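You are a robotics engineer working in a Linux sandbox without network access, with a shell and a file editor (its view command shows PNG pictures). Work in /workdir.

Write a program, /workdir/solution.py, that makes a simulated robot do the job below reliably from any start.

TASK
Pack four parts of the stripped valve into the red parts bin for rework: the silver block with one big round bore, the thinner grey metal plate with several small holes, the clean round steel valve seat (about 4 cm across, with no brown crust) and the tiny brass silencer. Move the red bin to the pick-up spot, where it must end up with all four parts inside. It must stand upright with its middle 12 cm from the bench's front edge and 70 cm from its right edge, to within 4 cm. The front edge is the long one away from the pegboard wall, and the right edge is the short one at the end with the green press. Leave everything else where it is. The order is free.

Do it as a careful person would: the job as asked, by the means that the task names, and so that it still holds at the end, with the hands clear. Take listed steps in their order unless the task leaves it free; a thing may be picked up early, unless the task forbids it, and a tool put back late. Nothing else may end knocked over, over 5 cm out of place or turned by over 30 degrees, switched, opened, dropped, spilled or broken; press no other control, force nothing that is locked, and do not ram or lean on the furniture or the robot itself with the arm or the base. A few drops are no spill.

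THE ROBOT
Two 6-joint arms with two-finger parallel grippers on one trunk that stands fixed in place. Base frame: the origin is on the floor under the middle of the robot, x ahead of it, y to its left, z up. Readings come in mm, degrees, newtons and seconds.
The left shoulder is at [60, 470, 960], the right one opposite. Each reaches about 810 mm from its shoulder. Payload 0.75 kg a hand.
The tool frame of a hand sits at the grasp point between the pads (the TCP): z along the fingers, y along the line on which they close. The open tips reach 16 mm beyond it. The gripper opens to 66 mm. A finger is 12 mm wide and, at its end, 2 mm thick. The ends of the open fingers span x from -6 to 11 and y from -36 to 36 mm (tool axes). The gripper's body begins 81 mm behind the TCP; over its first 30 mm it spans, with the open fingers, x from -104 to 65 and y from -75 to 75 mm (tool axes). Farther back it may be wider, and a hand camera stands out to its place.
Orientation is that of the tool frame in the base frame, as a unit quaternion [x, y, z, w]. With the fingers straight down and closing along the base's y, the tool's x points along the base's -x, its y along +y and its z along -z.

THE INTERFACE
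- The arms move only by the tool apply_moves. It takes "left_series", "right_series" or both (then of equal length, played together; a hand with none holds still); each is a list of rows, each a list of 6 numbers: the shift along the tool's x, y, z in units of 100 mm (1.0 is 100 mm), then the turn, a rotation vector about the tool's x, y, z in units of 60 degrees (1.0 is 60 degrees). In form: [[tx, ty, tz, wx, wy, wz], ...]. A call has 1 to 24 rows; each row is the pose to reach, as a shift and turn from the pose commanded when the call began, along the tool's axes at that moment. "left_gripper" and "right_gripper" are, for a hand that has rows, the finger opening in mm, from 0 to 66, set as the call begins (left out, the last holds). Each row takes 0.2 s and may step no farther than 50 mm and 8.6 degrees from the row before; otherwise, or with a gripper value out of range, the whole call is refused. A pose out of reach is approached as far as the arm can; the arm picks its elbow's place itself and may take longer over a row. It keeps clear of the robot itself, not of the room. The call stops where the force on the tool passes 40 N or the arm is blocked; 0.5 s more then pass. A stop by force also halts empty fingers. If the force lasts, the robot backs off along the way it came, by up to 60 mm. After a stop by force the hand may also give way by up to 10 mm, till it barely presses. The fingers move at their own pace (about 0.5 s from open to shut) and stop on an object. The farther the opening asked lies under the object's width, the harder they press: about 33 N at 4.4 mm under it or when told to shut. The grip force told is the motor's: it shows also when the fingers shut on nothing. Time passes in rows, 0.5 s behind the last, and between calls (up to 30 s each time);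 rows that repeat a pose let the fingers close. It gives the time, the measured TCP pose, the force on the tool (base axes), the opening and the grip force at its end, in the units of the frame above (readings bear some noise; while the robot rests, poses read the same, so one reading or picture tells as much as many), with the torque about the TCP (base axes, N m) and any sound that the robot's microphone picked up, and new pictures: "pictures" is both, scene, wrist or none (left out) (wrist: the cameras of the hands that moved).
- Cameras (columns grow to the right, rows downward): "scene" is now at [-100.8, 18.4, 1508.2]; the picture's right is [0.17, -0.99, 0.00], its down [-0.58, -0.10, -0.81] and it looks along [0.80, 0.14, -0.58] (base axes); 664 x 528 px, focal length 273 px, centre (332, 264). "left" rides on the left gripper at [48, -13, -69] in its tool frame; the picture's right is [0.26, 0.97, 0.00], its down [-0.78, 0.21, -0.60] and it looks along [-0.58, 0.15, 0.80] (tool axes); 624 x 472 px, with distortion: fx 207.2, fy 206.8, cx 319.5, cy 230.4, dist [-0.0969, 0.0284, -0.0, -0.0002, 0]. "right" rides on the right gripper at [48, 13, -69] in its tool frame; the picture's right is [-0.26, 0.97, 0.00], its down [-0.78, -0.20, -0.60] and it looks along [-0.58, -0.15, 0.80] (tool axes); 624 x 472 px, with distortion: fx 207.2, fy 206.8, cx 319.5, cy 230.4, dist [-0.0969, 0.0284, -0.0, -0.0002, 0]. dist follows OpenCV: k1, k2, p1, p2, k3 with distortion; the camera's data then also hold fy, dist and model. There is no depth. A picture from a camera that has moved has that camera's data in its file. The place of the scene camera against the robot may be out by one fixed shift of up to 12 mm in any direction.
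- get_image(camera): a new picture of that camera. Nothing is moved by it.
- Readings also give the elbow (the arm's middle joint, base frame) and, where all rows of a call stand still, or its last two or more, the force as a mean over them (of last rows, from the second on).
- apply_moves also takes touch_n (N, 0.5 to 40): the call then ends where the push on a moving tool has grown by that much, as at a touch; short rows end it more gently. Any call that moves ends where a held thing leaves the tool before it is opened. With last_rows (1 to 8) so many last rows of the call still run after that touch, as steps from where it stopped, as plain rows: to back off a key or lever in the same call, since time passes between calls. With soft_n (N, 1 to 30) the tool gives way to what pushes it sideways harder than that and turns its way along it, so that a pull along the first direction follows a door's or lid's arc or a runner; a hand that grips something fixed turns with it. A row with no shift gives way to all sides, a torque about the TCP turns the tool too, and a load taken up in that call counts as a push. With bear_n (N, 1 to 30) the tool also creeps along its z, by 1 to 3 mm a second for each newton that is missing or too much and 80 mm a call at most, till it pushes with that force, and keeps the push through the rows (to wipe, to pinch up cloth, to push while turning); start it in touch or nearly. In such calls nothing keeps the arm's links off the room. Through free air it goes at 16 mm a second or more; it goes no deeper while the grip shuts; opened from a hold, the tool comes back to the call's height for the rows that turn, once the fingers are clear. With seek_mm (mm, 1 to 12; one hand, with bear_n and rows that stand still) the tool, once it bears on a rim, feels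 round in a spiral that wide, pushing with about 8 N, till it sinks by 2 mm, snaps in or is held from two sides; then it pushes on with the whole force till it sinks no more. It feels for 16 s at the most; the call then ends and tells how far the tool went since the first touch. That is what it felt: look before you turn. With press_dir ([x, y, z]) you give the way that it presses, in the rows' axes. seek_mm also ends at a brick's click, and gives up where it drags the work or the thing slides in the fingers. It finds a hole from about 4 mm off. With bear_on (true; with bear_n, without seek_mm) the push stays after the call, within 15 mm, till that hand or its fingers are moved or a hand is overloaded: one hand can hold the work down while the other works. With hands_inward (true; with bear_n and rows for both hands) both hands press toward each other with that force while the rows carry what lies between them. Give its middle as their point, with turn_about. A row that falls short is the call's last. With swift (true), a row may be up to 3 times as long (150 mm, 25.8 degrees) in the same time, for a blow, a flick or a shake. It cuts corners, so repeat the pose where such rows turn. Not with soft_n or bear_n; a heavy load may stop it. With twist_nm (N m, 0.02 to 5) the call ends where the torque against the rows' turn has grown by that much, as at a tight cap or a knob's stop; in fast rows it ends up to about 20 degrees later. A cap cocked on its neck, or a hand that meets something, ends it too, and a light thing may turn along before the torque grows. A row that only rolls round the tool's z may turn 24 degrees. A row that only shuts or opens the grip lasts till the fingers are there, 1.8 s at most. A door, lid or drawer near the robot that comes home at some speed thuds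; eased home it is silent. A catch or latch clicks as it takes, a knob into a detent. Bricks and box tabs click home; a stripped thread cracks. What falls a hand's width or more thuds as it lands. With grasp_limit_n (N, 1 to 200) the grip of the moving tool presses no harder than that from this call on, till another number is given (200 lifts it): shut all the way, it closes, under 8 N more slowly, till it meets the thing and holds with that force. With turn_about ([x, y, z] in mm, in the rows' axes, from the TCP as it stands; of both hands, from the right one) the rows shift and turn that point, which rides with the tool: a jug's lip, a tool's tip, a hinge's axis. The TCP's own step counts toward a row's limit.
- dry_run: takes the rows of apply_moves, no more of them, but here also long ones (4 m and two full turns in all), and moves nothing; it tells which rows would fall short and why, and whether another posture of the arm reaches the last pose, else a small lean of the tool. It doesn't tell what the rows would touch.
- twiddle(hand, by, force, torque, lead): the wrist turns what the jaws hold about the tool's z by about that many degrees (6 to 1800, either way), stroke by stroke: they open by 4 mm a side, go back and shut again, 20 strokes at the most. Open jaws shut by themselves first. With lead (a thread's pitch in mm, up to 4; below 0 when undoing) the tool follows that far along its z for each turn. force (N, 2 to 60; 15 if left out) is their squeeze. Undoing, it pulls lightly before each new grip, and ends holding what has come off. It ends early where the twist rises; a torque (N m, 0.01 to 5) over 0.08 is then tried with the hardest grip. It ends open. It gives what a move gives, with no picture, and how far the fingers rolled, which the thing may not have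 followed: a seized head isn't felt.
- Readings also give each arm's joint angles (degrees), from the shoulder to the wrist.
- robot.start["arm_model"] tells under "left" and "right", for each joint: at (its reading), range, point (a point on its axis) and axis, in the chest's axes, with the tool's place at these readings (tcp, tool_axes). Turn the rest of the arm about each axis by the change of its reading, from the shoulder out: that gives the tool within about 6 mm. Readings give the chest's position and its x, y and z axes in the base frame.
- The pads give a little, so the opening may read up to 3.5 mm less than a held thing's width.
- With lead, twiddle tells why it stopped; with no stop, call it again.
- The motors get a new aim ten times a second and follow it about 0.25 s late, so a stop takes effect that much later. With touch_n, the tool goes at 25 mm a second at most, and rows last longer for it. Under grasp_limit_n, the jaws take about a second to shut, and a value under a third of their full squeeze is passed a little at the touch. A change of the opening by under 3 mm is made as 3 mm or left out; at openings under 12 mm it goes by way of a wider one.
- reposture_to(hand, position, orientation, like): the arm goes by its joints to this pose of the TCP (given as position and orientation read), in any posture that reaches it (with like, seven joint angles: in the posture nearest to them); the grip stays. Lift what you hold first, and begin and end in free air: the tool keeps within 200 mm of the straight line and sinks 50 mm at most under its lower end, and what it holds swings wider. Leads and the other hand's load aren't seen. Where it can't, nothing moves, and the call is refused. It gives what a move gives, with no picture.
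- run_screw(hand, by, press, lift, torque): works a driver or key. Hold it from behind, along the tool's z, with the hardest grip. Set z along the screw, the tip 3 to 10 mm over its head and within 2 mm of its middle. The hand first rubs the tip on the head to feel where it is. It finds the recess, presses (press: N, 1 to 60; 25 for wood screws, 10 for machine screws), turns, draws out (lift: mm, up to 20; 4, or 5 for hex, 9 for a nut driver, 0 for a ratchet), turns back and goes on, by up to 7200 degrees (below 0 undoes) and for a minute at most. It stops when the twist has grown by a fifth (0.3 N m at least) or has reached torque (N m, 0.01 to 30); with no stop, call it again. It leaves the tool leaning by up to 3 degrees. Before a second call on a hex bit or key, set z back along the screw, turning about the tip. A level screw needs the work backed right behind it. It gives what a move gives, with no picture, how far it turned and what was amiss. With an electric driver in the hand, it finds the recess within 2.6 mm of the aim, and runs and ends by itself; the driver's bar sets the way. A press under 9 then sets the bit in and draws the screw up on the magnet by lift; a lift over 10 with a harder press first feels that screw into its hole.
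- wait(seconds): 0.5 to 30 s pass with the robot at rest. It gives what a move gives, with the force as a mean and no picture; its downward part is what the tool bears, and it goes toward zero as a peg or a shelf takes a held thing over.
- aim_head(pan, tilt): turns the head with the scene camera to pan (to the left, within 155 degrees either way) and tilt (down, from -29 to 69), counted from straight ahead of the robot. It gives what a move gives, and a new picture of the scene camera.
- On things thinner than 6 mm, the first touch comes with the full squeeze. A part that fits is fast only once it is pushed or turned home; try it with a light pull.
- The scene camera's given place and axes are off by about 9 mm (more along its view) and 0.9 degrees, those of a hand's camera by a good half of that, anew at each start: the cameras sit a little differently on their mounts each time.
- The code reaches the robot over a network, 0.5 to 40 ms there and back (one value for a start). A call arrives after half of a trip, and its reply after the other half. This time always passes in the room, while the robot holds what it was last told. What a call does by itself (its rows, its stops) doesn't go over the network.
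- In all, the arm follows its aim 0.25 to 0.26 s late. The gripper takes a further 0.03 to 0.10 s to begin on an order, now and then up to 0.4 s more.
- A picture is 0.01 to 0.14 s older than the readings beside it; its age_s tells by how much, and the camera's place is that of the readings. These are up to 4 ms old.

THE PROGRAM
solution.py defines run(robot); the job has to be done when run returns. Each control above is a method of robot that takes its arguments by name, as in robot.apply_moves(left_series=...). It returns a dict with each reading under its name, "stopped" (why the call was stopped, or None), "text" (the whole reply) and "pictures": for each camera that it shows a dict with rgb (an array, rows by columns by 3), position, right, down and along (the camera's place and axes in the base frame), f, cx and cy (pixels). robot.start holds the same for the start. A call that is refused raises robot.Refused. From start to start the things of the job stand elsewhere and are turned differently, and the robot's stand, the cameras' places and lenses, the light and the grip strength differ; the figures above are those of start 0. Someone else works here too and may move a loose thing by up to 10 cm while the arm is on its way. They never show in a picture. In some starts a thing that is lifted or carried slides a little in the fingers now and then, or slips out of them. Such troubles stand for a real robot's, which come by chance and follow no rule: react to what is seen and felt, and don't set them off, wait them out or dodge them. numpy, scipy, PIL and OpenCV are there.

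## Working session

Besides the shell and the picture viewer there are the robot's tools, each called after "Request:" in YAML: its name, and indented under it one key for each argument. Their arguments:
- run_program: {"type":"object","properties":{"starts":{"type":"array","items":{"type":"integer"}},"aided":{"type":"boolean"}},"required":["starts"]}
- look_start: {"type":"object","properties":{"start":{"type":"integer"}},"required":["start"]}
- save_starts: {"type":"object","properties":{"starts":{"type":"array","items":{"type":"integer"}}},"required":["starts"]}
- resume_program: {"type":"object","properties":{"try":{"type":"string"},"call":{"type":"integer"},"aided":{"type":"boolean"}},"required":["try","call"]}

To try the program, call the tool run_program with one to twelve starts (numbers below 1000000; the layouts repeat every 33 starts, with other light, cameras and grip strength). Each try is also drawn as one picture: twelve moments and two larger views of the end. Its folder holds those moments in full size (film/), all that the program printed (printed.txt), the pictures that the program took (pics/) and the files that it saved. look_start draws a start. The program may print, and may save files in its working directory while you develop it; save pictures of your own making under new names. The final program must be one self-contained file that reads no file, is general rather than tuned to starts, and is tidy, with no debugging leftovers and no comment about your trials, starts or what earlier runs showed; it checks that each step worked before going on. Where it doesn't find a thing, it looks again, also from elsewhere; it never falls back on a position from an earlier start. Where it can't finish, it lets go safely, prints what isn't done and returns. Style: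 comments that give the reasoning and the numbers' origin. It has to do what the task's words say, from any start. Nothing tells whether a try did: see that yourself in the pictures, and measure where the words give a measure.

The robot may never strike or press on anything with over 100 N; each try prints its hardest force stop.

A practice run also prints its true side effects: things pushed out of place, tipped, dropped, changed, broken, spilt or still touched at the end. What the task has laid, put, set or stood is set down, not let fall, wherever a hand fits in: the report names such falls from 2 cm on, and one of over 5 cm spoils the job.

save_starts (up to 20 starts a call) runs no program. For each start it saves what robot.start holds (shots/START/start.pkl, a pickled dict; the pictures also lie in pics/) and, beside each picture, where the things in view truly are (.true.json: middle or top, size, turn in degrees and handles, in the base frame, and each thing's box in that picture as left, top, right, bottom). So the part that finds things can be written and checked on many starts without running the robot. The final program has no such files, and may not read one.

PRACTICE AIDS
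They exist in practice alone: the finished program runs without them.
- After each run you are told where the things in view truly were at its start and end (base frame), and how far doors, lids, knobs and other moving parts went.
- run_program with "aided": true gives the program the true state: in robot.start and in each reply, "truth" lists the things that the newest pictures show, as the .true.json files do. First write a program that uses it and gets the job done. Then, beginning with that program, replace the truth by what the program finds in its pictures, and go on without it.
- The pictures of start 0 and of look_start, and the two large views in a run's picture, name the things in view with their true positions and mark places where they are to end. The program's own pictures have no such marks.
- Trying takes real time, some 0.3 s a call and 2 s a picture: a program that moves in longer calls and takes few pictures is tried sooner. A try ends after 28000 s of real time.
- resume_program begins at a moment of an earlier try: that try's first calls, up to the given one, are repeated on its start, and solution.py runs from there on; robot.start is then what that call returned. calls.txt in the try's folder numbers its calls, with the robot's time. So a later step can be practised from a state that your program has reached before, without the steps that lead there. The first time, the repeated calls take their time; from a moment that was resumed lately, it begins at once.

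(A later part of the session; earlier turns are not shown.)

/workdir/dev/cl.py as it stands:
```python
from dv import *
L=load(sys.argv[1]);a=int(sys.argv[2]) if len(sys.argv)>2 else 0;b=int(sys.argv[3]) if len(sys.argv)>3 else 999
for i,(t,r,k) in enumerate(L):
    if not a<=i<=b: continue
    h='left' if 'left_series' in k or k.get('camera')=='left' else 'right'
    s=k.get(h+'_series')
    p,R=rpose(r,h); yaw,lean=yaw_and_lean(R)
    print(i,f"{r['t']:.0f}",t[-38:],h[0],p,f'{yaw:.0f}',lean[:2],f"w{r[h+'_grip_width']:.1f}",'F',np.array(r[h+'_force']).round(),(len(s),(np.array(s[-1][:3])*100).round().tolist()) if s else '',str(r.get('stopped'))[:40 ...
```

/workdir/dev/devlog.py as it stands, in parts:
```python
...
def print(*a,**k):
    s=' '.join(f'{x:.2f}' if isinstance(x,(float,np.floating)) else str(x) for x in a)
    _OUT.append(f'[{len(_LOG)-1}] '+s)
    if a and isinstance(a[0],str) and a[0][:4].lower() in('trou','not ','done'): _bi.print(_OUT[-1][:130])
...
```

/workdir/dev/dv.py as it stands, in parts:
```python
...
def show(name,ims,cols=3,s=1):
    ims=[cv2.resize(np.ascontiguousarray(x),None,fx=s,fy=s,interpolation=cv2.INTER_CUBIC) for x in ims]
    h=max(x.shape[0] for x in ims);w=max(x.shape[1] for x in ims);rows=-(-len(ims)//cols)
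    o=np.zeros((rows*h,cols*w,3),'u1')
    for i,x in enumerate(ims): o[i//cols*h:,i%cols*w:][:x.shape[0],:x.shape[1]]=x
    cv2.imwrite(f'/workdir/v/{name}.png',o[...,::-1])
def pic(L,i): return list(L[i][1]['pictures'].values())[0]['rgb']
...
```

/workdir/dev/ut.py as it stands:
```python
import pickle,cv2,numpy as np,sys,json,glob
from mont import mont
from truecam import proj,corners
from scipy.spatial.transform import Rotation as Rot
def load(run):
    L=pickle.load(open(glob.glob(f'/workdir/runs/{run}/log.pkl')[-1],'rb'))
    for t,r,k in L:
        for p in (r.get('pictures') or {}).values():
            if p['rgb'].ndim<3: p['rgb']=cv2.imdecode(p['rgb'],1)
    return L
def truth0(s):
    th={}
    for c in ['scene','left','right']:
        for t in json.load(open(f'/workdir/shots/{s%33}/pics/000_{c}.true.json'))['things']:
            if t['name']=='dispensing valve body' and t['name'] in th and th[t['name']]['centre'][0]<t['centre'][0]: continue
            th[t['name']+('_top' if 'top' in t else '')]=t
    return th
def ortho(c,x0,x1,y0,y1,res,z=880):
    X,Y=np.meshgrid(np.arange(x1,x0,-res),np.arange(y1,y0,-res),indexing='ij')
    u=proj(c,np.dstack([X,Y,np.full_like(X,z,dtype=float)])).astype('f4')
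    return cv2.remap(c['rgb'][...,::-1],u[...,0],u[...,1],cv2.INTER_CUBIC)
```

Request:
run_program:
  starts: [17,25,26,27,28,29,30,31,32]
  aided: true

```text
start 17: the program ran to its end; ended at 645 s after 522 calls; force stops 0; side effects: none; picture: runs/019_start17/film.png
truly, at the start (base frame, mm): valve seat middle [499.0, 112.0, 899.0], turned 53.0 degrees; rework bin top [367.0, -7.0, 884.0], turned -171.0 degrees; cylinder block middle [420.0, 149.0, 894.0], turned -168.0 degrees; manifold plate middle [351.0, 281.0, 888.0], turned 135.0 degrees; rework bin middle [367.0, -7.0, 920.0], turned -171.0 degrees; workbench top top [580.0, 100.0, 880.0], turned -90.0 degrees; vice jaw middle [260.0, 960.0, 950.0], slid to 0.0 (shut 0.0, open 80.0); dust cap middle [555.0, -205.0, 948.0], turned -86.0 degrees; vice screw bar middle [185.0, 960.0, 926.0], turned to 0.0 degrees (shut 0.0, open 200.0); parts scale tare button middle [529.0, 705.0, 899.0], slid to -0.0 (shut 0.0, open 2.0); dispensing valve body middle [554.0, -205.0, 916.0], turned -86.0 degrees; solenoid coil middle [540.0, 575.0, 895.0], turned -80.0 degrees; solenoid coil middle [595.0, 580.0, 895.0], turned -98.0 degrees; dust cap middle [650.0, -210.0, 948.0], turned -97.0 degrees
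truly, at the end (base frame, mm): valve seat middle [379.0, -298.0, 903.0], turned -106.0 degrees; rework bin top [376.0, -251.0, 884.0], turned -167.0 degrees; cylinder block middle [394.0, -253.0, 898.0], turned 103.0 degrees; manifold plate middle [365.0, -212.0, 892.0], turned -76.0 degrees; rework bin middle [376.0, -251.0, 920.0], turned -167.0 degrees; workbench top top [580.0, 100.0, 880.0], turned -90.0 degrees; test record slip middle [325.0, -766.0, 881.0], its own corners [[275.0, -732.0, 880.0], [275.0, -800.0, 880.0], [375.0, -800.0, 880.0], [375.0, -732.0, 880.0]], 100% lying open; test record slip middle [329.0, -838.0, 881.0], its own corners [[279.0, -804.0, 880.0], [279.0, -872.0, 880.0], [379.0, -872.0, 880.0], [379.0, -804.0, 880.0]], 100% lying open; blue rag middle [379.0, -593.0, 881.0], its own corners [[241.0, -476.0, 881.0], [257.0, -714.0, 881.0], [500.0, -702.0, 881.0], [485.0, -464.0, 882.0]], 100% lying open; ink pad middle [435.0, -795.0, 886.0], turned -88.0 degrees; test record slip middle [325.0, -910.0, 881.0], its own corners [[275.0, -876.0, 880.0], [275.0, -944.0, 881.0], [375.0, -944.0, 880.0], [375.0, -876.0, 880.0]], 100% lying open; rubber stamp middle [440.0, -895.0, 918.0], turned -90.0 degrees; parts scale tare button middle [529.0, 705.0, 899.0], slid to -0.0 (shut 0.0, open 2.0); stem guide block middle [545.0, -730.0, 895.0], turned -82.0 degrees; solenoid coil middle [540.0, 575.0, 895.0], turned -80.0 degrees; stem guide block middle [540.0, -815.0, 895.0], turned -96.0 degrees
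truly, parts that move: vice jaw slides from 0 (shut) to 80 (open) mm: 0 at the start, 0 to 0 on the way, 0 at the end; vice screw bar turns from 0 (shut) to 200 (open) degrees: 0 at the start, 0 to 0 on the way, 0 at the end; parts scale tare button slides from 0 (shut) to 2 (open) mm: -0 at the start, -0 to -0 on the way, -0 at the end; bronze bush slides from 0 (shut) to 10 (open) mm: 0 at the start, 0 to 0 on the way, 0 at the end; coil tester switch turns from -25 (shut) to 25 (open) degrees: -25 at the start, -25 to -25 on the way, -25 at the end; gland nut turns from 0 (shut) to 360 (open) degrees: 0 at the start, 0 to 0 on the way, 0 at the end; measure button slides from 0 (shut) to 3 (open) mm: -0 at the start, -0 to -0 on the way, -0 at the end; gauge lifting lever turns from 0 (shut) to 48 (open) degrees: -0 at the start, -0 to -0 on the way, -0 at the end
[107] Trouble: the silencer is no longer under the hand
[522] Done: the bin is at the pick-up spot with all four parts.

start 25: the program ran to its end; ended at 556 s after 462 calls; force stops 0; side effects: none; picture: runs/019_start25/film.png
truly, at the start (base frame, mm): valve seat middle [508.0, 131.0, 899.0], turned -168.0 degrees; rework bin top [336.0, -100.0, 884.0], turned -38.0 degrees; brass silencer middle [402.0, -291.0, 886.0], turned -148.0 degrees; cylinder block middle [287.0, 131.0, 894.0], turned 71.0 degrees; manifold plate middle [452.0, 237.0, 888.0], turned 3.0 degrees; rework bin middle [336.0, -100.0, 920.0], turned -38.0 degrees; workbench top top [580.0, 100.0, 880.0], turned -90.0 degrees; dust cap middle [555.0, -205.0, 948.0], turned -86.0 degrees; dispensing valve body middle [554.0, -205.0, 916.0], turned -86.0 degrees; dust cap middle [650.0, -210.0,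 948.0], turned -97.0 degrees; hex key middle [545.0, -370.0, 881.0], turned -85.0 degrees; dispensing valve body middle [649.0, -210.0, 916.0], turned -97.0 degrees; gland nut middle [603.0, 214.0, 891.0], turned to 0.0 degrees (shut 0.0, open 360.0); coil connector middle [609.0, 237.0, 891.0], turned -88.0 degrees
truly, at the end (base frame, mm): valve seat middle [395.0, -222.0, 903.0], turned 148.0 degrees; cylinder block middle [351.0, -239.0, 898.0], turned -133.0 degrees; manifold plate middle [332.0, -287.0, 892.0], turned -133.0 degrees; rework bin middle [361.0, -255.0, 920.0], turned -42.0 degrees; workbench top top [580.0, 100.0, 880.0], turned -90.0 degrees; test record slip middle [325.0, -766.0, 881.0], its own corners [[275.0, -732.0, 880.0], [275.0, -800.0, 880.0], [375.0, -800.0, 880.0], [375.0, -732.0, 880.0]], 100% lying open; blue rag middle [379.0, -593.0, 881.0], its own corners [[241.0, -476.0, 881.0], [257.0, -714.0, 881.0], [500.0, -702.0, 881.0], [485.0, -464.0, 882.0]], 100% lying open; test record slip middle [329.0, -838.0, 881.0], its own corners [[279.0, -804.0, 880.0], [279.0, -872.0, 880.0], [379.0, -872.0, 880.0], [379.0, -804.0, 880.0]], 100% lying open; ink pad middle [435.0, -795.0, 886.0], turned -88.0 degrees; test record slip middle [325.0, -910.0, 881.0], its own corners [[275.0, -876.0, 880.0], [275.0, -944.0, 881.0], [375.0, -944.0, 880.0], [375.0, -876.0, 880.0]], 100% lying open; rubber stamp middle [440.0, -895.0, 918.0], turned -90.0 degrees; parts scale tare button middle [529.0, 705.0, 899.0], slid to -0.0 (shut 0.0, open 2.0); stem guide block middle [545.0, -730.0, 895.0], turned -82.0 degrees; bronze bush middle [540.0, -815.0, 912.0], slid to 0.0 (shut 0.0, open 10.0); solenoid coil middle [540.0, 575.0, 895.0], turned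 -80.0 degrees; cross screwdriver middle [555.0, -570.0, 895.0], turned 86.0 degrees
truly, parts that move: gland nut turns from 0 (shut) to 360 (open) degrees: 0 at the start, 0 to 0 on the way, 0 at the end; vice jaw slides from 0 (shut) to 80 (open) mm: 0 at the start, 0 to 0 on the way, 0 at the end; bronze bush slides from 0 (shut) to 10 (open) mm: 0 at the start, 0 to 0 on the way, 0 at the end; parts scale tare button slides from 0 (shut) to 2 (open) mm: -0 at the start, -0 to -0 on the way, -0 at the end; coil tester switch turns from -25 (shut) to 25 (open) degrees: -25 at the start, -25 to -25 on the way, -25 at the end; measure button slides from 0 (shut) to 3 (open) mm: -0 at the start, -0 to -0 on the way, -0 at the end; clamp pad slides from 0 (shut) to 3 (open) mm: -0 at the start, -0 to -0 on the way, -0 at the end; vice screw bar turns from 0 (shut) to 200 (open) degrees: 0 at the start, 0 to 0 on the way, 0 at the end
[73] Trouble: the silencer is no longer under the hand
[462] Done: the bin is at the pick-up spot with all four parts.

start 26: the program ran to its end; ended at 558 s after 459 calls; force stops 0; side effects: none; picture: runs/019_start26/film.png
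truly, at the start (base frame, mm): valve seat middle [489.0, 140.0, 899.0], turned 105.0 degrees; rework bin top [432.0, -27.0, 884.0], turned 89.0 degrees; brass silencer middle [492.0, -275.0, 886.0], turned 148.0 degrees; cylinder block middle [363.0, 234.0, 894.0], turned -32.0 degrees; manifold plate middle [327.0, 139.0, 888.0], turned -90.0 degrees; rework bin middle [432.0, -27.0, 920.0], turned 89.0 degrees; workbench top top [580.0, 50.0, 880.0], turned -90.0 degrees; dust cap middle [555.0, -255.0, 948.0], turned -86.0 degrees; dispensing valve body middle [554.0, -255.0, 916.0], turned -86.0 degrees; gland nut middle [603.0, 164.0, 891.0], turned to 0.0 degrees (shut 0.0, open 360.0); coil connector middle [609.0, 187.0, 891.0], turned -88.0 degrees
truly, at the end (base frame, mm): valve seat middle [324.0, -289.0, 903.0], turned -137.0 degrees; rework bin top [367.0, -294.0, 884.0], turned 88.0 degrees; cylinder block middle [364.0, -316.0, 898.0], turned -4.0 degrees; manifold plate middle [415.0, -293.0, 892.0], turned -178.0 degrees; rework bin middle [367.0, -294.0, 920.0], turned 88.0 degrees; workbench top top [580.0, 50.0, 880.0], turned -90.0 degrees; test record slip middle [325.0, -816.0, 881.0], its own corners [[275.0, -782.0, 880.0], [275.0, -850.0, 880.0], [375.0, -850.0, 880.0], [375.0, -782.0, 880.0]], 100% lying open; blue rag middle [379.0, -643.0, 881.0], its own corners [[241.0, -526.0, 881.0], [257.0, -764.0, 881.0], [500.0, -752.0, 881.0], [485.0, -515.0, 882.0]], 100% lying open; test record slip middle [329.0, -888.0, 881.0], its own corners [[279.0, -854.0, 880.0], [279.0, -922.0, 880.0], [379.0, -922.0, 880.0], [379.0, -854.0, 880.0]], 100% lying open; ink pad middle [435.0, -845.0, 886.0], turned -88.0 degrees; test record slip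 middle [325.0, -960.0, 881.0], its own corners [[275.0, -926.0, 880.0], [275.0, -994.0, 881.0], [375.0, -994.0, 880.0], [375.0, -926.0, 880.0]], 100% lying open; parts scale tare button middle [529.0, 655.0, 899.0], slid to -0.0 (shut 0.0, open 2.0); rubber stamp middle [440.0, -945.0, 918.0], turned -90.0 degrees; bronze bush middle [545.0, -780.0, 912.0], slid to 0.0 (shut 0.0, open 10.0); stem guide block middle [545.0, -780.0, 895.0], turned -82.0 degrees; cross screwdriver middle [555.0, -620.0, 895.0], turned 86.0 degrees
truly, parts that move: gland nut turns from 0 (shut) to 360 (open) degrees: 0 at the start, 0 to 0 on the way, 0 at the end; vice jaw slides from 0 (shut) to 80 (open) mm: 0 at the start, 0 to 0 on the way, 0 at the end; vice screw bar turns from 0 (shut) to 200 (open) degrees: 0 at the start, 0 to 0 on the way, 0 at the end; bronze bush slides from 0 (shut) to 10 (open) mm: 0 at the start, 0 to 0 on the way, 0 at the end; parts scale tare button slides from 0 (shut) to 2 (open) mm: -0 at the start, -0 to -0 on the way, -0 at the end; coil tester switch turns from -25 (shut) to 25 (open) degrees: -25 at the start, -25 to -25 on the way, -25 at the end; measure button slides from 0 (shut) to 3 (open) mm: -0 at the start, -0 to -0 on the way, -0 at the end; gauge lifting lever turns from 0 (shut) to 48 (open) degrees: -0 at the start, -0 to -0 on the way, -0 at the end
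[399] Trouble: the seat is no longer under the hand
[459] Done: the bin is at the pick-up spot with all four parts.

start 27: the program ran to its end; ended at 649 s after 548 calls; force stops 0; side effects: none; picture: runs/019_start27/film.png
truly, at the start (base frame, mm): valve seat middle [488.0, 226.0, 899.0], turned 122.0 degrees; rework bin top [371.0, 13.0, 884.0], turned 67.0 degrees; brass silencer middle [307.0, -137.0, 886.0], turned -172.0 degrees; cylinder block middle [409.0, 161.0, 894.0], turned 46.0 degrees; manifold plate middle [348.0, 397.0, 888.0], turned 34.0 degrees; rework bin middle [371.0, 13.0, 920.0], turned 67.0 degrees; workbench top top [580.0, 150.0, 880.0], turned -90.0 degrees; blue rag middle [379.0, -543.0, 881.0], its own corners [[241.0, -426.0, 881.0], [257.0, -664.0, 881.0], [500.0, -652.0, 881.0], [485.0, -414.0, 882.0]], 100% lying open; test record slip middle [325.0, -716.0, 881.0], its own corners [[275.0, -682.0, 880.0], [275.0, -750.0, 880.0], [375.0, -750.0, 880.0], [375.0, -682.0, 880.0]], 100% lying open; cross screwdriver middle [555.0, -520.0, 895.0], turned 86.0 degrees; hex key middle [545.0, -320.0, 881.0], turned -85.0 degrees; bronze bush middle [545.0, -680.0, 912.0], slid to 0.0 (shut 0.0, open 10.0); gland nut middle [603.0, 264.0, 891.0], turned to 0.0 degrees (shut 0.0, open 360.0); ink pad middle [435.0, -745.0, 886.0], turned -88.0 degrees; coil connector middle [609.0, 287.0, 891.0], turned -88.0 degrees; stem guide block middle [545.0, -680.0, 895.0], turned -82.0 degrees
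truly, at the end (base frame, mm): valve seat middle [320.0, -169.0, 903.0], turned -167.0 degrees; rework bin top [363.0, -183.0, 884.0], turned 73.0 degrees; cylinder block middle [351.0, -198.0, 898.0], turned -16.0 degrees; manifold plate middle [404.0, -192.0, 892.0], turned -15.0 degrees; rework bin middle [363.0, -183.0, 920.0], turned 73.0 degrees; workbench top top [580.0, 150.0, 880.0], turned -90.0 degrees; test record slip middle [325.0, -716.0, 881.0], its own corners [[275.0, -682.0, 880.0], [275.0, -750.0, 880.0], [375.0, -750.0, 880.0], [375.0, -682.0, 880.0]], 100% lying open; test record slip middle [329.0, -788.0, 881.0], its own corners [[279.0, -754.0, 880.0], [279.0, -822.0, 880.0], [379.0, -822.0, 880.0], [379.0, -754.0, 880.0]], 100% lying open; test record slip middle [325.0, -860.0, 881.0], its own corners [[275.0, -826.0, 880.0], [275.0, -894.0, 881.0], [375.0, -894.0, 880.0], [375.0, -826.0, 880.0]], 100% lying open; blue rag middle [379.0, -543.0, 881.0], its own corners [[241.0, -426.0, 881.0], [257.0, -664.0, 881.0], [500.0, -652.0, 881.0], [485.0, -414.0, 882.0]], 100% lying open; ink pad middle [435.0, -745.0, 886.0], turned -88.0 degrees; rubber stamp middle [440.0, -845.0, 918.0], turned -90.0 degrees; solenoid coil middle [540.0, 625.0, 895.0], turned -80.0 degrees; stem guide block middle [545.0, -680.0, 895.0], turned -82.0 degrees; stem guide block middle [540.0, -765.0, 895.0], turned -96.0 degrees; coil tester switch middle [528.0, 525.0, 892.0], turned to -25.0 degrees (shut -25.0, open 25.0)
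truly, parts that move: bronze bush slides from 0 (shut) to 10 (open) mm: 0 at the start, 0 to 0 on the way, 0 at the end; gland nut turns from 0 (shut) to 360 (open) degrees: 0 at the start, 0 to 0 on the way, 0 at the end; vice jaw slides from 0 (shut) to 80 (open) mm: 0 at the start, 0 to 0 on the way, 0 at the end; vice screw bar turns from 0 (shut) to 200 (open) degrees: 0 at the start, 0 to 0 on the way, 0 at the end; coil tester switch turns from -25 (shut) to 25 (open) degrees: -25 at the start, -25 to -25 on the way, -25 at the end; parts scale tare button slides from 0 (shut) to 2 (open) mm: -0 at the start, -0 to -0 on the way, -0 at the end; measure button slides from 0 (shut) to 3 (open) mm: -0 at the start, -0 to -0 on the way, -0 at the end; clamp pad slides from 0 (shut) to 3 (open) mm: -0 at the start, -0 to -0 on the way, -0 at the end
[236] Trouble: the bin is no longer under the hand
[324] Trouble: stopped in row 8 (left hand): the held thing left the tool; the commanded pose is now the measured one
[445] Trouble: stopped in row 4 (left hand): the held thing left the tool; the commanded pose is now the measured one
[548] Done: the bin is at the pick-up spot with all four parts.

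start 28: the program ran to its end; ended at 546 s after 442 calls; force stops 0; side effects: none; picture: runs/019_start28/film.png
truly, at the start (base frame, mm): valve seat middle [464.0, 147.0, 899.0], turned -80.0 degrees; rework bin top [329.0, -111.0, 884.0], turned -30.0 degrees; cylinder block middle [337.0, 185.0, 894.0], turned 58.0 degrees; manifold plate middle [420.0, 361.0, 888.0], turned -39.0 degrees; rework bin middle [329.0, -111.0, 920.0], turned -30.0 degrees; workbench top top [580.0, 100.0, 880.0], turned -90.0 degrees; dust cap middle [555.0, -205.0, 948.0], turned -86.0 degrees; dispensing valve body middle [554.0, -205.0, 916.0], turned -86.0 degrees; gland nut middle [603.0, 214.0, 891.0], turned to 0.0 degrees (shut 0.0, open 360.0); dust cap middle [650.0, -210.0, 948.0], turned -97.0 degrees; coil connector middle [609.0, 237.0, 891.0], turned -88.0 degrees
truly, at the end (base frame, mm): valve seat middle [389.0, -223.0, 906.0], turned -85.0 degrees; cylinder block middle [354.0, -248.0, 898.0], turned -118.0 degrees; manifold plate middle [347.0, -298.0, 892.0], turned 64.0 degrees; rework bin middle [367.0, -259.0, 920.0], turned -28.0 degrees; workbench top top [580.0, 100.0, 880.0], turned -90.0 degrees; test record slip middle [325.0, -766.0, 881.0], its own corners [[275.0, -732.0, 880.0], [275.0, -800.0, 880.0], [375.0, -800.0, 880.0], [375.0, -732.0, 880.0]], 100% lying open; blue rag middle [379.0, -593.0, 881.0], its own corners [[241.0, -476.0, 881.0], [257.0, -714.0, 881.0], [500.0, -702.0, 881.0], [485.0, -464.0, 882.0]], 100% lying open; test record slip middle [329.0, -838.0, 881.0], its own corners [[279.0, -804.0, 880.0], [279.0, -872.0, 880.0], [379.0, -872.0, 880.0], [379.0, -804.0, 880.0]], 100% lying open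; ink pad middle [435.0, -795.0, 886.0], turned -88.0 degrees; test record slip middle [325.0, -910.0, 881.0], its own corners [[275.0, -876.0, 880.0], [275.0, -944.0, 881.0], [375.0, -944.0, 880.0], [375.0, -876.0, 880.0]], 100% lying open; rubber stamp middle [440.0, -895.0, 918.0], turned -90.0 degrees; bronze bush middle [545.0, -730.0, 912.0], slid to 0.0 (shut 0.0, open 10.0); stem guide block middle [545.0, -730.0, 895.0], turned -82.0 degrees; solenoid coil middle [540.0, 575.0, 895.0], turned -80.0 degrees; bronze bush middle [540.0, -815.0, 912.0], slid to 0.0 (shut 0.0, open 10.0); stem guide block middle [540.0, -815.0, 895.0], turned -96.0 degrees
truly, parts that move: gland nut turns from 0 (shut) to 360 (open) degrees: 0 at the start, 0 to 0 on the way, 0 at the end; vice jaw slides from 0 (shut) to 80 (open) mm: 0 at the start, 0 to 0 on the way, 0 at the end; bronze bush slides from 0 (shut) to 10 (open) mm: 0 at the start, 0 to 0 on the way, 0 at the end; coil tester switch turns from -25 (shut) to 25 (open) degrees: -25 at the start, -25 to -25 on the way, -25 at the end; measure button slides from 0 (shut) to 3 (open) mm: -0 at the start, -0 to -0 on the way, -0 at the end; parts scale tare button slides from 0 (shut) to 2 (open) mm: -0 at the start, -0 to -0 on the way, -0 at the end; clamp pad slides from 0 (shut) to 3 (open) mm: -0 at the start, -0 to -0 on the way, -0 at the end; vice screw bar turns from 0 (shut) to 200 (open) degrees: 0 at the start, 0 to 0 on the way, 0 at the end
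[167] Trouble: the plate is no longer under the hand
[442] Done: the bin is at the pick-up spot with all four parts.

start 29: the program ran to its end; ended at 566 s after 479 calls; force stops 0; side effects: none; picture: runs/019_start29/film.png
truly, at the start (base frame, mm): valve seat middle [512.0, 81.0, 899.0], turned -58.0 degrees; rework bin top [365.0, -11.0, 884.0], turned -20.0 degrees; cylinder block middle [364.0, 150.0, 894.0], turned 52.0 degrees; manifold plate middle [436.0, 238.0, 888.0], turned 151.0 degrees; rework bin middle [365.0, -11.0, 920.0], turned -20.0 degrees; workbench top top [630.0, 100.0, 880.0], turned -90.0 degrees; dust cap middle [605.0, -205.0, 948.0], turned -86.0 degrees; dispensing valve body middle [604.0, -205.0, 916.0], turned -86.0 degrees
truly, at the end (base frame, mm): valve seat middle [428.0, -225.0, 903.0], turned -59.0 degrees; rework bin top [409.0, -255.0, 884.0], turned -24.0 degrees; cylinder block middle [389.0, -244.0, 898.0], turned -124.0 degrees; manifold plate middle [390.0, -293.0, 892.0], turned 68.0 degrees; rework bin middle [409.0, -255.0, 920.0], turned -24.0 degrees; workbench top top [630.0, 100.0, 880.0], turned -90.0 degrees; test record slip middle [375.0, -766.0, 881.0], its own corners [[325.0, -732.0, 880.0], [325.0, -800.0, 880.0], [425.0, -800.0, 880.0], [425.0, -732.0, 880.0]], 100% lying open; test record slip middle [379.0, -838.0, 881.0], its own corners [[329.0, -804.0, 880.0], [329.0, -872.0, 880.0], [429.0, -872.0, 880.0], [429.0, -804.0, 880.0]], 100% lying open; blue rag middle [429.0, -593.0, 881.0], its own corners [[291.0, -476.0, 881.0], [307.0, -714.0, 881.0], [550.0, -702.0, 881.0], [535.0, -464.0, 882.0]], 100% lying open; test record slip middle [375.0, -910.0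, 881.0], its own corners [[325.0, -876.0, 880.0], [325.0, -944.0, 881.0], [425.0, -944.0, 880.0], [425.0, -876.0, 880.0]], 100% lying open; ink pad middle [485.0, -795.0, 886.0], turned -88.0 degrees; rubber stamp middle [490.0, -895.0, 918.0], turned -90.0 degrees
truly, parts that move: vice screw bar turns from 0 (shut) to 200 (open) degrees: 0 at the start, 0 to 0 on the way, 0 at the end; vice jaw slides from 0 (shut) to 80 (open) mm: 0 at the start, 0 to 0 on the way, 0 at the end; bronze bush slides from 0 (shut) to 10 (open) mm: 0 at the start, 0 to 0 on the way, 0 at the end; coil tester switch turns from -25 (shut) to 25 (open) degrees: -25 at the start, -25 to -25 on the way, -25 at the end; gland nut turns from 0 (shut) to 360 (open) degrees: 0 at the start, 0 to 0 on the way, 0 at the end; clamp pad slides from 0 (shut) to 3 (open) mm: -0 at the start, -0 to -0 on the way, -0 at the end; clamp bar turns from -3 (shut) to 90 (open) degrees: 82 at the start, 82 to 82 on the way, 82 at the end; measure button slides from 0 (shut) to 3 (open) mm: -0 at the start, -0 to -0 on the way, -0 at the end
[28] Trouble: the bin is no longer under the hand
[479] Done: the bin is at the pick-up spot with all four parts.

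start 30: the program ran to its end; ended at 645 s after 541 calls; force stops 0; side effects: none; picture: runs/019_start30/film.png
truly, at the start (base frame, mm): valve seat middle [555.0, 192.0, 899.0], turned -133.0 degrees; rework bin top [436.0, 67.0, 884.0], turned 72.0 degrees; cylinder block middle [367.0, 279.0, 894.0], turned 126.0 degrees; manifold plate middle [515.0, 296.0, 888.0], turned -150.0 degrees; rework bin middle [436.0, 67.0, 920.0], turned 72.0 degrees; workbench top top [630.0, 150.0, 880.0], turned -90.0 degrees; dust cap middle [605.0, -155.0, 948.0], turned -86.0 degrees; dispensing valve body middle [604.0, -155.0, 916.0], turned -86.0 degrees
truly, at the end (base frame, mm): valve seat middle [369.0, -183.0, 903.0], turned -67.0 degrees; rework bin top [410.0, -200.0, 884.0], turned 73.0 degrees; cylinder block middle [398.0, -216.0, 898.0], turned -17.0 degrees; manifold plate middle [448.0, -209.0, 892.0], turned 166.0 degrees; rework bin middle [410.0, -200.0, 920.0], turned 73.0 degrees; workbench top top [630.0, 150.0, 880.0], turned -90.0 degrees; test record slip middle [375.0, -716.0, 881.0], its own corners [[325.0, -682.0, 880.0], [325.0, -750.0, 880.0], [425.0, -750.0, 880.0], [425.0, -682.0, 880.0]], 100% lying open; test record slip middle [379.0, -788.0, 881.0], its own corners [[329.0, -754.0, 880.0], [329.0, -822.0, 880.0], [429.0, -822.0, 880.0], [429.0, -754.0, 880.0]], 100% lying open; test record slip middle [375.0, -860.0, 881.0], its own corners [[325.0, -826.0, 880.0], [325.0, -894.0, 881.0], [425.0, -894.0, 880.0], [425.0, -826.0, 880.0]], 100% lying open; blue rag middle [429.0, -543.0, 881.0], its own corners [[291.0, -426.0, 881.0], [307.0, -664.0, 881.0], [550.0, -652.0, 881.0], [535.0, -414.0, 882.0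]], 100% lying open; ink pad middle [485.0, -745.0, 886.0], turned -88.0 degrees; rubber stamp middle [490.0, -845.0, 918.0], turned -90.0 degrees
truly, parts that move: vice jaw slides from 0 (shut) to 80 (open) mm: 0 at the start, 0 to 0 on the way, 0 at the end; gland nut turns from 0 (shut) to 360 (open) degrees: 0 at the start, 0 to 0 on the way, 0 at the end; clamp pad slides from 0 (shut) to 3 (open) mm: -0 at the start, -0 to -0 on the way, -0 at the end; clamp bar turns from -3 (shut) to 90 (open) degrees: 82 at the start, 82 to 82 on the way, 82 at the end; top tool cabinet drawer slides from 0 (shut) to 475 (open) mm: 0 at the start, 0 to 0 on the way, 0 at the end; toggle clamp turns from 0 (shut) to 95 (open) degrees: 95 at the start, 95 to 95 on the way, 95 at the end; test button slides from 0 (shut) to 3 (open) mm: -0 at the start, -0 to -0 on the way, -0 at the end; tester power switch turns from -25 (shut) to 25 (open) degrees: -25 at the start, -25 to -25 on the way, -25 at the end
[72] Trouble: the bin is no longer under the hand
[244] Trouble: stopped in row 5 (left hand): the held thing left the tool; the commanded pose is now the measured one
[541] Done: the bin is at the pick-up spot with all four parts.

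start 31: the program ran to its end; ended at 690 s after 568 calls; force stops 0; side effects: none; picture: runs/019_start31/film.png
truly, at the start (base frame, mm): valve seat middle [374.0, 192.0, 899.0], turned 104.0 degrees; rework bin top [345.0, -21.0, 884.0], turned -110.0 degrees; brass silencer middle [396.0, -242.0, 886.0], turned 162.0 degrees; cylinder block middle [391.0, 135.0, 894.0], turned -89.0 degrees; manifold plate middle [317.0, 296.0, 888.0], turned 156.0 degrees; rework bin middle [345.0, -21.0, 920.0], turned -110.0 degrees; workbench top top [580.0, 100.0, 880.0], turned -90.0 degrees; dust cap middle [555.0, -205.0, 948.0], turned -86.0 degrees; dispensing valve body middle [554.0, -205.0, 916.0], turned -86.0 degrees; gland nut middle [603.0, 214.0, 891.0], turned to 0.0 degrees (shut 0.0, open 360.0); dust cap middle [650.0, -210.0, 948.0], turned -97.0 degrees; coil connector middle [609.0, 237.0, 891.0], turned -88.0 degrees
truly, at the end (base frame, mm): valve seat middle [373.0, 72.0, 899.0], turned -82.0 degrees; rework bin top [363.0, -246.0, 884.0], turned -109.0 degrees; cylinder block middle [374.0, -232.0, 903.0], turned -95.0 degrees; manifold plate middle [324.0, -231.0, 892.0], turned 161.0 degrees; rework bin middle [363.0, -246.0, 920.0], turned -109.0 degrees; workbench top top [580.0, 100.0, 880.0], turned -90.0 degrees; test record slip middle [325.0, -766.0, 881.0], its own corners [[275.0, -732.0, 880.0], [275.0, -800.0, 880.0], [375.0, -800.0, 880.0], [375.0, -732.0, 880.0]], 100% lying open; test record slip middle [329.0, -838.0, 881.0], its own corners [[279.0, -804.0, 880.0], [279.0, -872.0, 880.0], [379.0, -872.0, 880.0], [379.0, -804.0, 880.0]], 100% lying open; blue rag middle [379.0, -593.0, 881.0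], its own corners [[241.0, -476.0, 881.0], [257.0, -714.0, 881.0], [500.0, -702.0, 881.0], [485.0, -464.0, 882.0]], 100% lying open; ink pad middle [435.0, -795.0, 886.0], turned -88.0 degrees; test record slip middle [325.0, -910.0, 881.0], its own corners [[275.0, -876.0, 880.0], [275.0, -944.0, 881.0], [375.0, -944.0, 880.0], [375.0, -876.0, 880.0]], 100% lying open; rubber stamp middle [440.0, -895.0, 918.0], turned -90.0 degrees; parts scale tare button middle [529.0, 705.0, 899.0], slid to -0.0 (shut 0.0, open 2.0); stem guide block middle [545.0, -730.0, 895.0], turned -82.0 degrees; solenoid coil middle [540.0, 575.0, 895.0], turned -80.0 degrees; stem guide block middle [540.0, -815.0, 895.0], turned -96.0 degrees
truly, parts that move: gland nut turns from 0 (shut) to 360 (open) degrees: 0 at the start, 0 to 0 on the way, 0 at the end; vice jaw slides from 0 (shut) to 80 (open) mm: 0 at the start, 0 to 0 on the way, 0 at the end; vice screw bar turns from 0 (shut) to 200 (open) degrees: 0 at the start, 0 to 0 on the way, 0 at the end; bronze bush slides from 0 (shut) to 10 (open) mm: 0 at the start, 0 to 0 on the way, 0 at the end; parts scale tare button slides from 0 (shut) to 2 (open) mm: -0 at the start, -0 to -0 on the way, -0 at the end; coil tester switch turns from -25 (shut) to 25 (open) degrees: -25 at the start, -25 to -25 on the way, -25 at the end; measure button slides from 0 (shut) to 3 (open) mm: -0 at the start, -0 to -0 on the way, -0 at the end; clamp pad slides from 0 (shut) to 3 (open) mm: -0 at the start, -0 to -0 on the way, -0 at the end
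[293] Trouble: stopped in row 3 (left hand): the held thing left the tool; the commanded pose is now the measured one
[346] Trouble: the block is no longer under the hand
[432] Trouble: stopped in row 6 (left hand): the held thing left the tool; the commanded pose is now the measured one
[443] Trouble: the seat is not where it was
[451] Trouble: the seat is no longer under the hand
[459] Trouble: the seat is no longer under the hand
[495] Trouble: the seat is no longer under the hand
[533] Trouble: the seat is no longer under the hand
[541] Trouble: the seat is no longer under the hand
[566] Trouble: the seat is no longer under the hand
[568] Not done: the seat is not in the bin; the bin is not known to be at the pick-up spot.

start 32: the program ran to its end; ended at 549 s after 455 calls; force stops 0; side effects: none; picture: runs/019_start32/film.png
truly, at the start (base frame, mm): valve seat middle [373.0, 45.0, 899.0], turned -12.0 degrees; rework bin top [369.0, -99.0, 884.0], turned 16.0 degrees; cylinder block middle [387.0, 166.0, 894.0], turned -74.0 degrees; manifold plate middle [404.0, 385.0, 888.0], turned -26.0 degrees; rework bin middle [369.0, -99.0, 920.0], turned 16.0 degrees; workbench top top [580.0, 100.0, 880.0], turned -90.0 degrees; dust cap middle [555.0, -205.0, 948.0], turned -86.0 degrees; dispensing valve body middle [554.0, -205.0, 916.0], turned -86.0 degrees; gland nut middle [603.0, 214.0, 891.0], turned to 0.0 degrees (shut 0.0, open 360.0); dust cap middle [650.0, -210.0, 948.0], turned -97.0 degrees; coil connector middle [609.0, 237.0, 891.0], turned -88.0 degrees
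truly, at the end (base frame, mm): valve seat middle [360.0, -202.0, 903.0], turned 35.0 degrees; rework bin top [372.0, -246.0, 884.0], turned 16.0 degrees; cylinder block middle [356.0, -247.0, 898.0], turned 106.0 degrees; manifold plate middle [385.0, -290.0, 892.0], turned 108.0 degrees; rework bin middle [372.0, -246.0, 920.0], turned 16.0 degrees; workbench top top [580.0, 100.0, 880.0], turned -90.0 degrees; test record slip middle [325.0, -766.0, 881.0], its own corners [[275.0, -732.0, 880.0], [275.0, -800.0, 880.0], [375.0, -800.0, 880.0], [375.0, -732.0, 880.0]], 100% lying open; test record slip middle [329.0, -838.0, 881.0], its own corners [[279.0, -804.0, 880.0], [279.0, -872.0, 880.0], [379.0, -872.0, 880.0], [379.0, -804.0, 880.0]], 100% lying open; blue rag middle [379.0, -593.0, 881.0], its own corners [[241.0, -476.0, 881.0], [257.0, -714.0, 881.0], [500.0, -702.0, 881.0], [485.0, -464.0, 882.0]], 100% lying open; ink pad middle [435.0, -795.0, 886.0], turned -88.0 degrees; test record slip middle [325.0, -910.0, 881.0], its own corners [[275.0, -876.0, 880.0], [275.0, -944.0, 881.0], [375.0, -944.0, 880.0], [375.0, -876.0, 880.0]], 100% lying open; rubber stamp middle [440.0, -895.0, 918.0], turned -90.0 degrees; stem guide block middle [545.0, -730.0, 895.0], turned -82.0 degrees; solenoid coil middle [540.0, 575.0, 895.0], turned -80.0 degrees; stem guide block middle [540.0, -815.0, 895.0], turned -96.0 degrees; cross screwdriver middle [555.0, -570.0, 895.0], turned 86.0 degrees
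truly, parts that move: gland nut turns from 0 (shut) to 360 (open) degrees: 0 at the start, 0 to 0 on the way, 0 at the end; vice jaw slides from 0 (shut) to 80 (open) mm: 0 at the start, 0 to 0 on the way, 0 at the end; parts scale tare button slides from 0 (shut) to 2 (open) mm: -0 at the start, -0 to -0 on the way, -0 at the end; bronze bush slides from 0 (shut) to 10 (open) mm: 0 at the start, 0 to 0 on the way, 0 at the end; coil tester switch turns from -25 (shut) to 25 (open) degrees: -25 at the start, -25 to -25 on the way, -25 at the end; measure button slides from 0 (shut) to 3 (open) mm: -0 at the start, -0 to -0 on the way, -0 at the end; clamp pad slides from 0 (shut) to 3 (open) mm: -0 at the start, -0 to -0 on the way, -0 at the end; clamp bar turns from -3 (shut) to 90 (open) degrees: 82 at the start, 82 to 82 on the way, 82 at the end
[455] Done: the bin is at the pick-up spot with all four parts.
```

```bash
cd /workdir/dev; sed -n '/^\[2[89][0-9]\]/,$p' ../runs/019_start31/out.txt | cut -c1-170; python - <<'E'
from dv import *
L=load('019_start31')
ii=[i for i,x in enumerate(L) if 'camera' in x[2] and (293<i<500)]
print([(i,L[i][0].split('/')[-3][:6]) for i in ii])
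E
```

```text
[290] sight block [-2.8 -1.5  0.4  0.2] 0.82
[290] off [-2.5  1.7  0.4]
[291] width 37.70
[293] Trouble: stopped in row 3 (left hand): the held thing left the tool; the commanded pose is now the measured one
[300] fetch block (29, 60, 38) [409.1  89.2 872.6 270.4] 0.93
[304] sight block [  -6.2   -1.3   10.  -182.6] 0.90
[307] sight block [ -3.3  -0.5   1.1 179.8] 0.84
[319] sight block [-1.6 -0.8 -2.5 -0.2] 0.75
[319] off [ 1.  -1.9 -1.6]
[320] width 26.10
[337] fetch block (29, 60, 38) [325.5 -21.1 877.7 386.4] 0.85
[342] sight block [  -3.1   -0.1    1.2 -179. ] 0.91
[346] sight block [ 14.6 -11.7  -4.7 164.6] 0.07
[346] Trouble: the block is no longer under the hand
[352] fetch block (29, 60, 38) [357.6 -89.6 877.  187.6] 0.93
[356] sight block [-2.7 -0.4  1.6  1. ] 0.94
[359] sight block [-0.4 -0.4  0.3 -0.6] 0.94
[369] sight block [ -0.2  -0.6   0.  180.4] 0.91
[369] off [0.6 0.4 0.3]
[370] width 25.80
[376] slid [-0.3  0.2 -1.2] 0.84 0.56
[376] pack [-18.   6.   4. 270.] [-1.   0.3 -0.6  0.1] 0.02 [-1.   0.3  0. ]
[398] short -3.85 [ 2.1 -0.4 -3.8]
[404] packed {'silencer': array([  27.2,    6.5,    4. , -250. ]), 'plate': array([ -0.6, -39.6,   4. , 270. ]), 'block': array([-16.8,   6.7,   4. ,  90.2])}
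[409] fetch seat (36, 36, 39) [387.2 191.5 869.1   0. ] 0.99
[414] sight seat [-9.3 -0.6 13.5  0. ] 0.92
[416] sight seat [ 1.2 -3.9 -4.4  0. ] 0.93
[428] sight seat [-2.9 -2.3 -0.7  0. ] 0.83
[428] off [ 1.3 -3.7  1.3]
[429] width 35.10
[432] Trouble: stopped in row 6 (left hand): the held thing left the tool; the commanded pose is now the measured one
[443] Trouble: the seat is not where it was
[447] fetch seat (36, 36, 39) [379.8  71.8 883.8   0. ] 0.95
[451] sight seat [-1.4 -3.2 -0.7  0. ] 0.59
[451] Trouble: the seat is no longer under the hand
[455] fetch seat (36, 36, 39) [380.3  72.2 883.8   0. ] 0.91
[459] sight seat [-3.  -3.5  0.   0. ] 0.62
[459] Trouble: the seat is no longer under the hand
[471] fetch seat (36, 36, 39) [377.6  72.9 874.4   0. ] 0.85
[476] sight seat [ 0.2  4.1 -9.3  0. ] 0.69
[482] sight seat [-4.2 -2.5  5.2  0. ] 0.64
[495] sight seat [-3.9 -2.3  2.   0. ] 0.60
[495] Trouble: the seat is no longer under the hand
[502] fetch seat (36, 36, 39) [380.4  71.4 883.2   0. ] 0.87
[506] sight seat [-3.6 -0.3  1.   0. ] 0.70
[510] sight seat [-1.8 -1.7 -1.2  0. ] 0.65
[523] sight seat [ 0.7 -7.4 -5.6  0. ] 0.66
[523] off [-4.1 -2.9  6.8]
[527] sight seat [-4.9  3.8 -6.5  0. ] 0.77
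[527] off [ 8.5 -1.4  6.2]
[533] sight seat [ 12.6 -16.   -1.8   0. ] 0.61
[533] Trouble: the seat is no longer under the hand
[537] fetch seat (36, 36, 39) [380.3  71.9 883.7   0. ] 0.82
[541] sight seat [-16.6   1.2  -5.    0. ] 0.51
[541] Trouble: the seat is no longer under the hand
[545] fetch seat (36, 36, 39) [380.2  71.8 884.5   0. ] 0.90
[549] sight seat [-3.4  1.1  0.1  0. ] 0.74
[552] sight seat [-3.2  0.3  0.8  0. ] 0.78
[566] sight seat [-1.9 -5.2 -3.8  0. ] 0.57
[566] Trouble: the seat is no longer under the hand
[568] Not done: the seat is not in the bin; the bin is not known to be at the pick-up spot.
[568] bench [ 246.9 -947.8  880.    -0. ] (array([-4.4,  3.7, -0.2]), array([ 0.3, -0.5, -0.1])) cams [ 0.9  0.4 -3.6] 0.83 [-1.9  0.2  0.8] 0.86
[(298, 'locate'), (300, 'locate'), (304, 'take'), (307, 'take'), (319, 'take'), (337, 'locate'), (342, 'take'), (346, 'take'), (350, 'locate'), (352, 'locate'), (356, 'take'), (359, 'take'), (369, 'take'), (376, 'pack'), (404, 'inspec'), (409, 'locate'), (414, 'take'), (416, 'take'), (428, 'take'), (437, 'locate'), (439, 'locate'), (441, 'locate'), (443, 'locate'), (445, 'search'), (447, 'locate'), (451, 'take'), (455, 'locate'), (459, 'take'), (464, 'locate'), (466, 'locate'), (468, 'locate'), (471, 'locate'), (476, 'take'), (482, 'take'), (495, 'take')]
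```

```bash
cd /workdir/dev; python cl.py 019_start31 429 433; python - <<'E'
from dv import *
L=load('019_start31')
show('a',[pic(L,i)[:330,130:500] for i in (300,404,437,447,451,476,495,523)],4,1.25)
E
```

```text
429 532 fetch/take/grip l [379.2 186.1 907.8] -45 [-8.5 -8.6] w35.1 F [-1.  1.  8.] (3, [0.0, 0.0, 0.0]) 
430 534 fetch/take/carry/move l [378.3 186.7 924.1] -45 [-7.8 -8. ] w35.1 F [ -0.   1. -11.] (5, [-12.0, 0.0, -37.0]) 
431 535 fetch/hand_over/carry_over/carry/move l [378.  186.8 929.7] -45 [-7.8 -8. ] w35.1 F [ -1.   1. -12.] (2, [-1.0, 0.0, -5.0]) 
432 538 fetch/hand_over/carry_over/carry/move l [348.1  60.2 933.7] -55 [-9.1 -7.1] w0.0 F [-0.  2. -1.] (10, [-106.0, -192.0, 38.0]) stopped in row 6 (left hand): the held t
433 539 recover/grip l [348.1  60.2 933.7] -55 [-9.  -7.1] w0.0 F [-1.  2. -1.] (3, [0.0, 0.0, 0.0]) 
```

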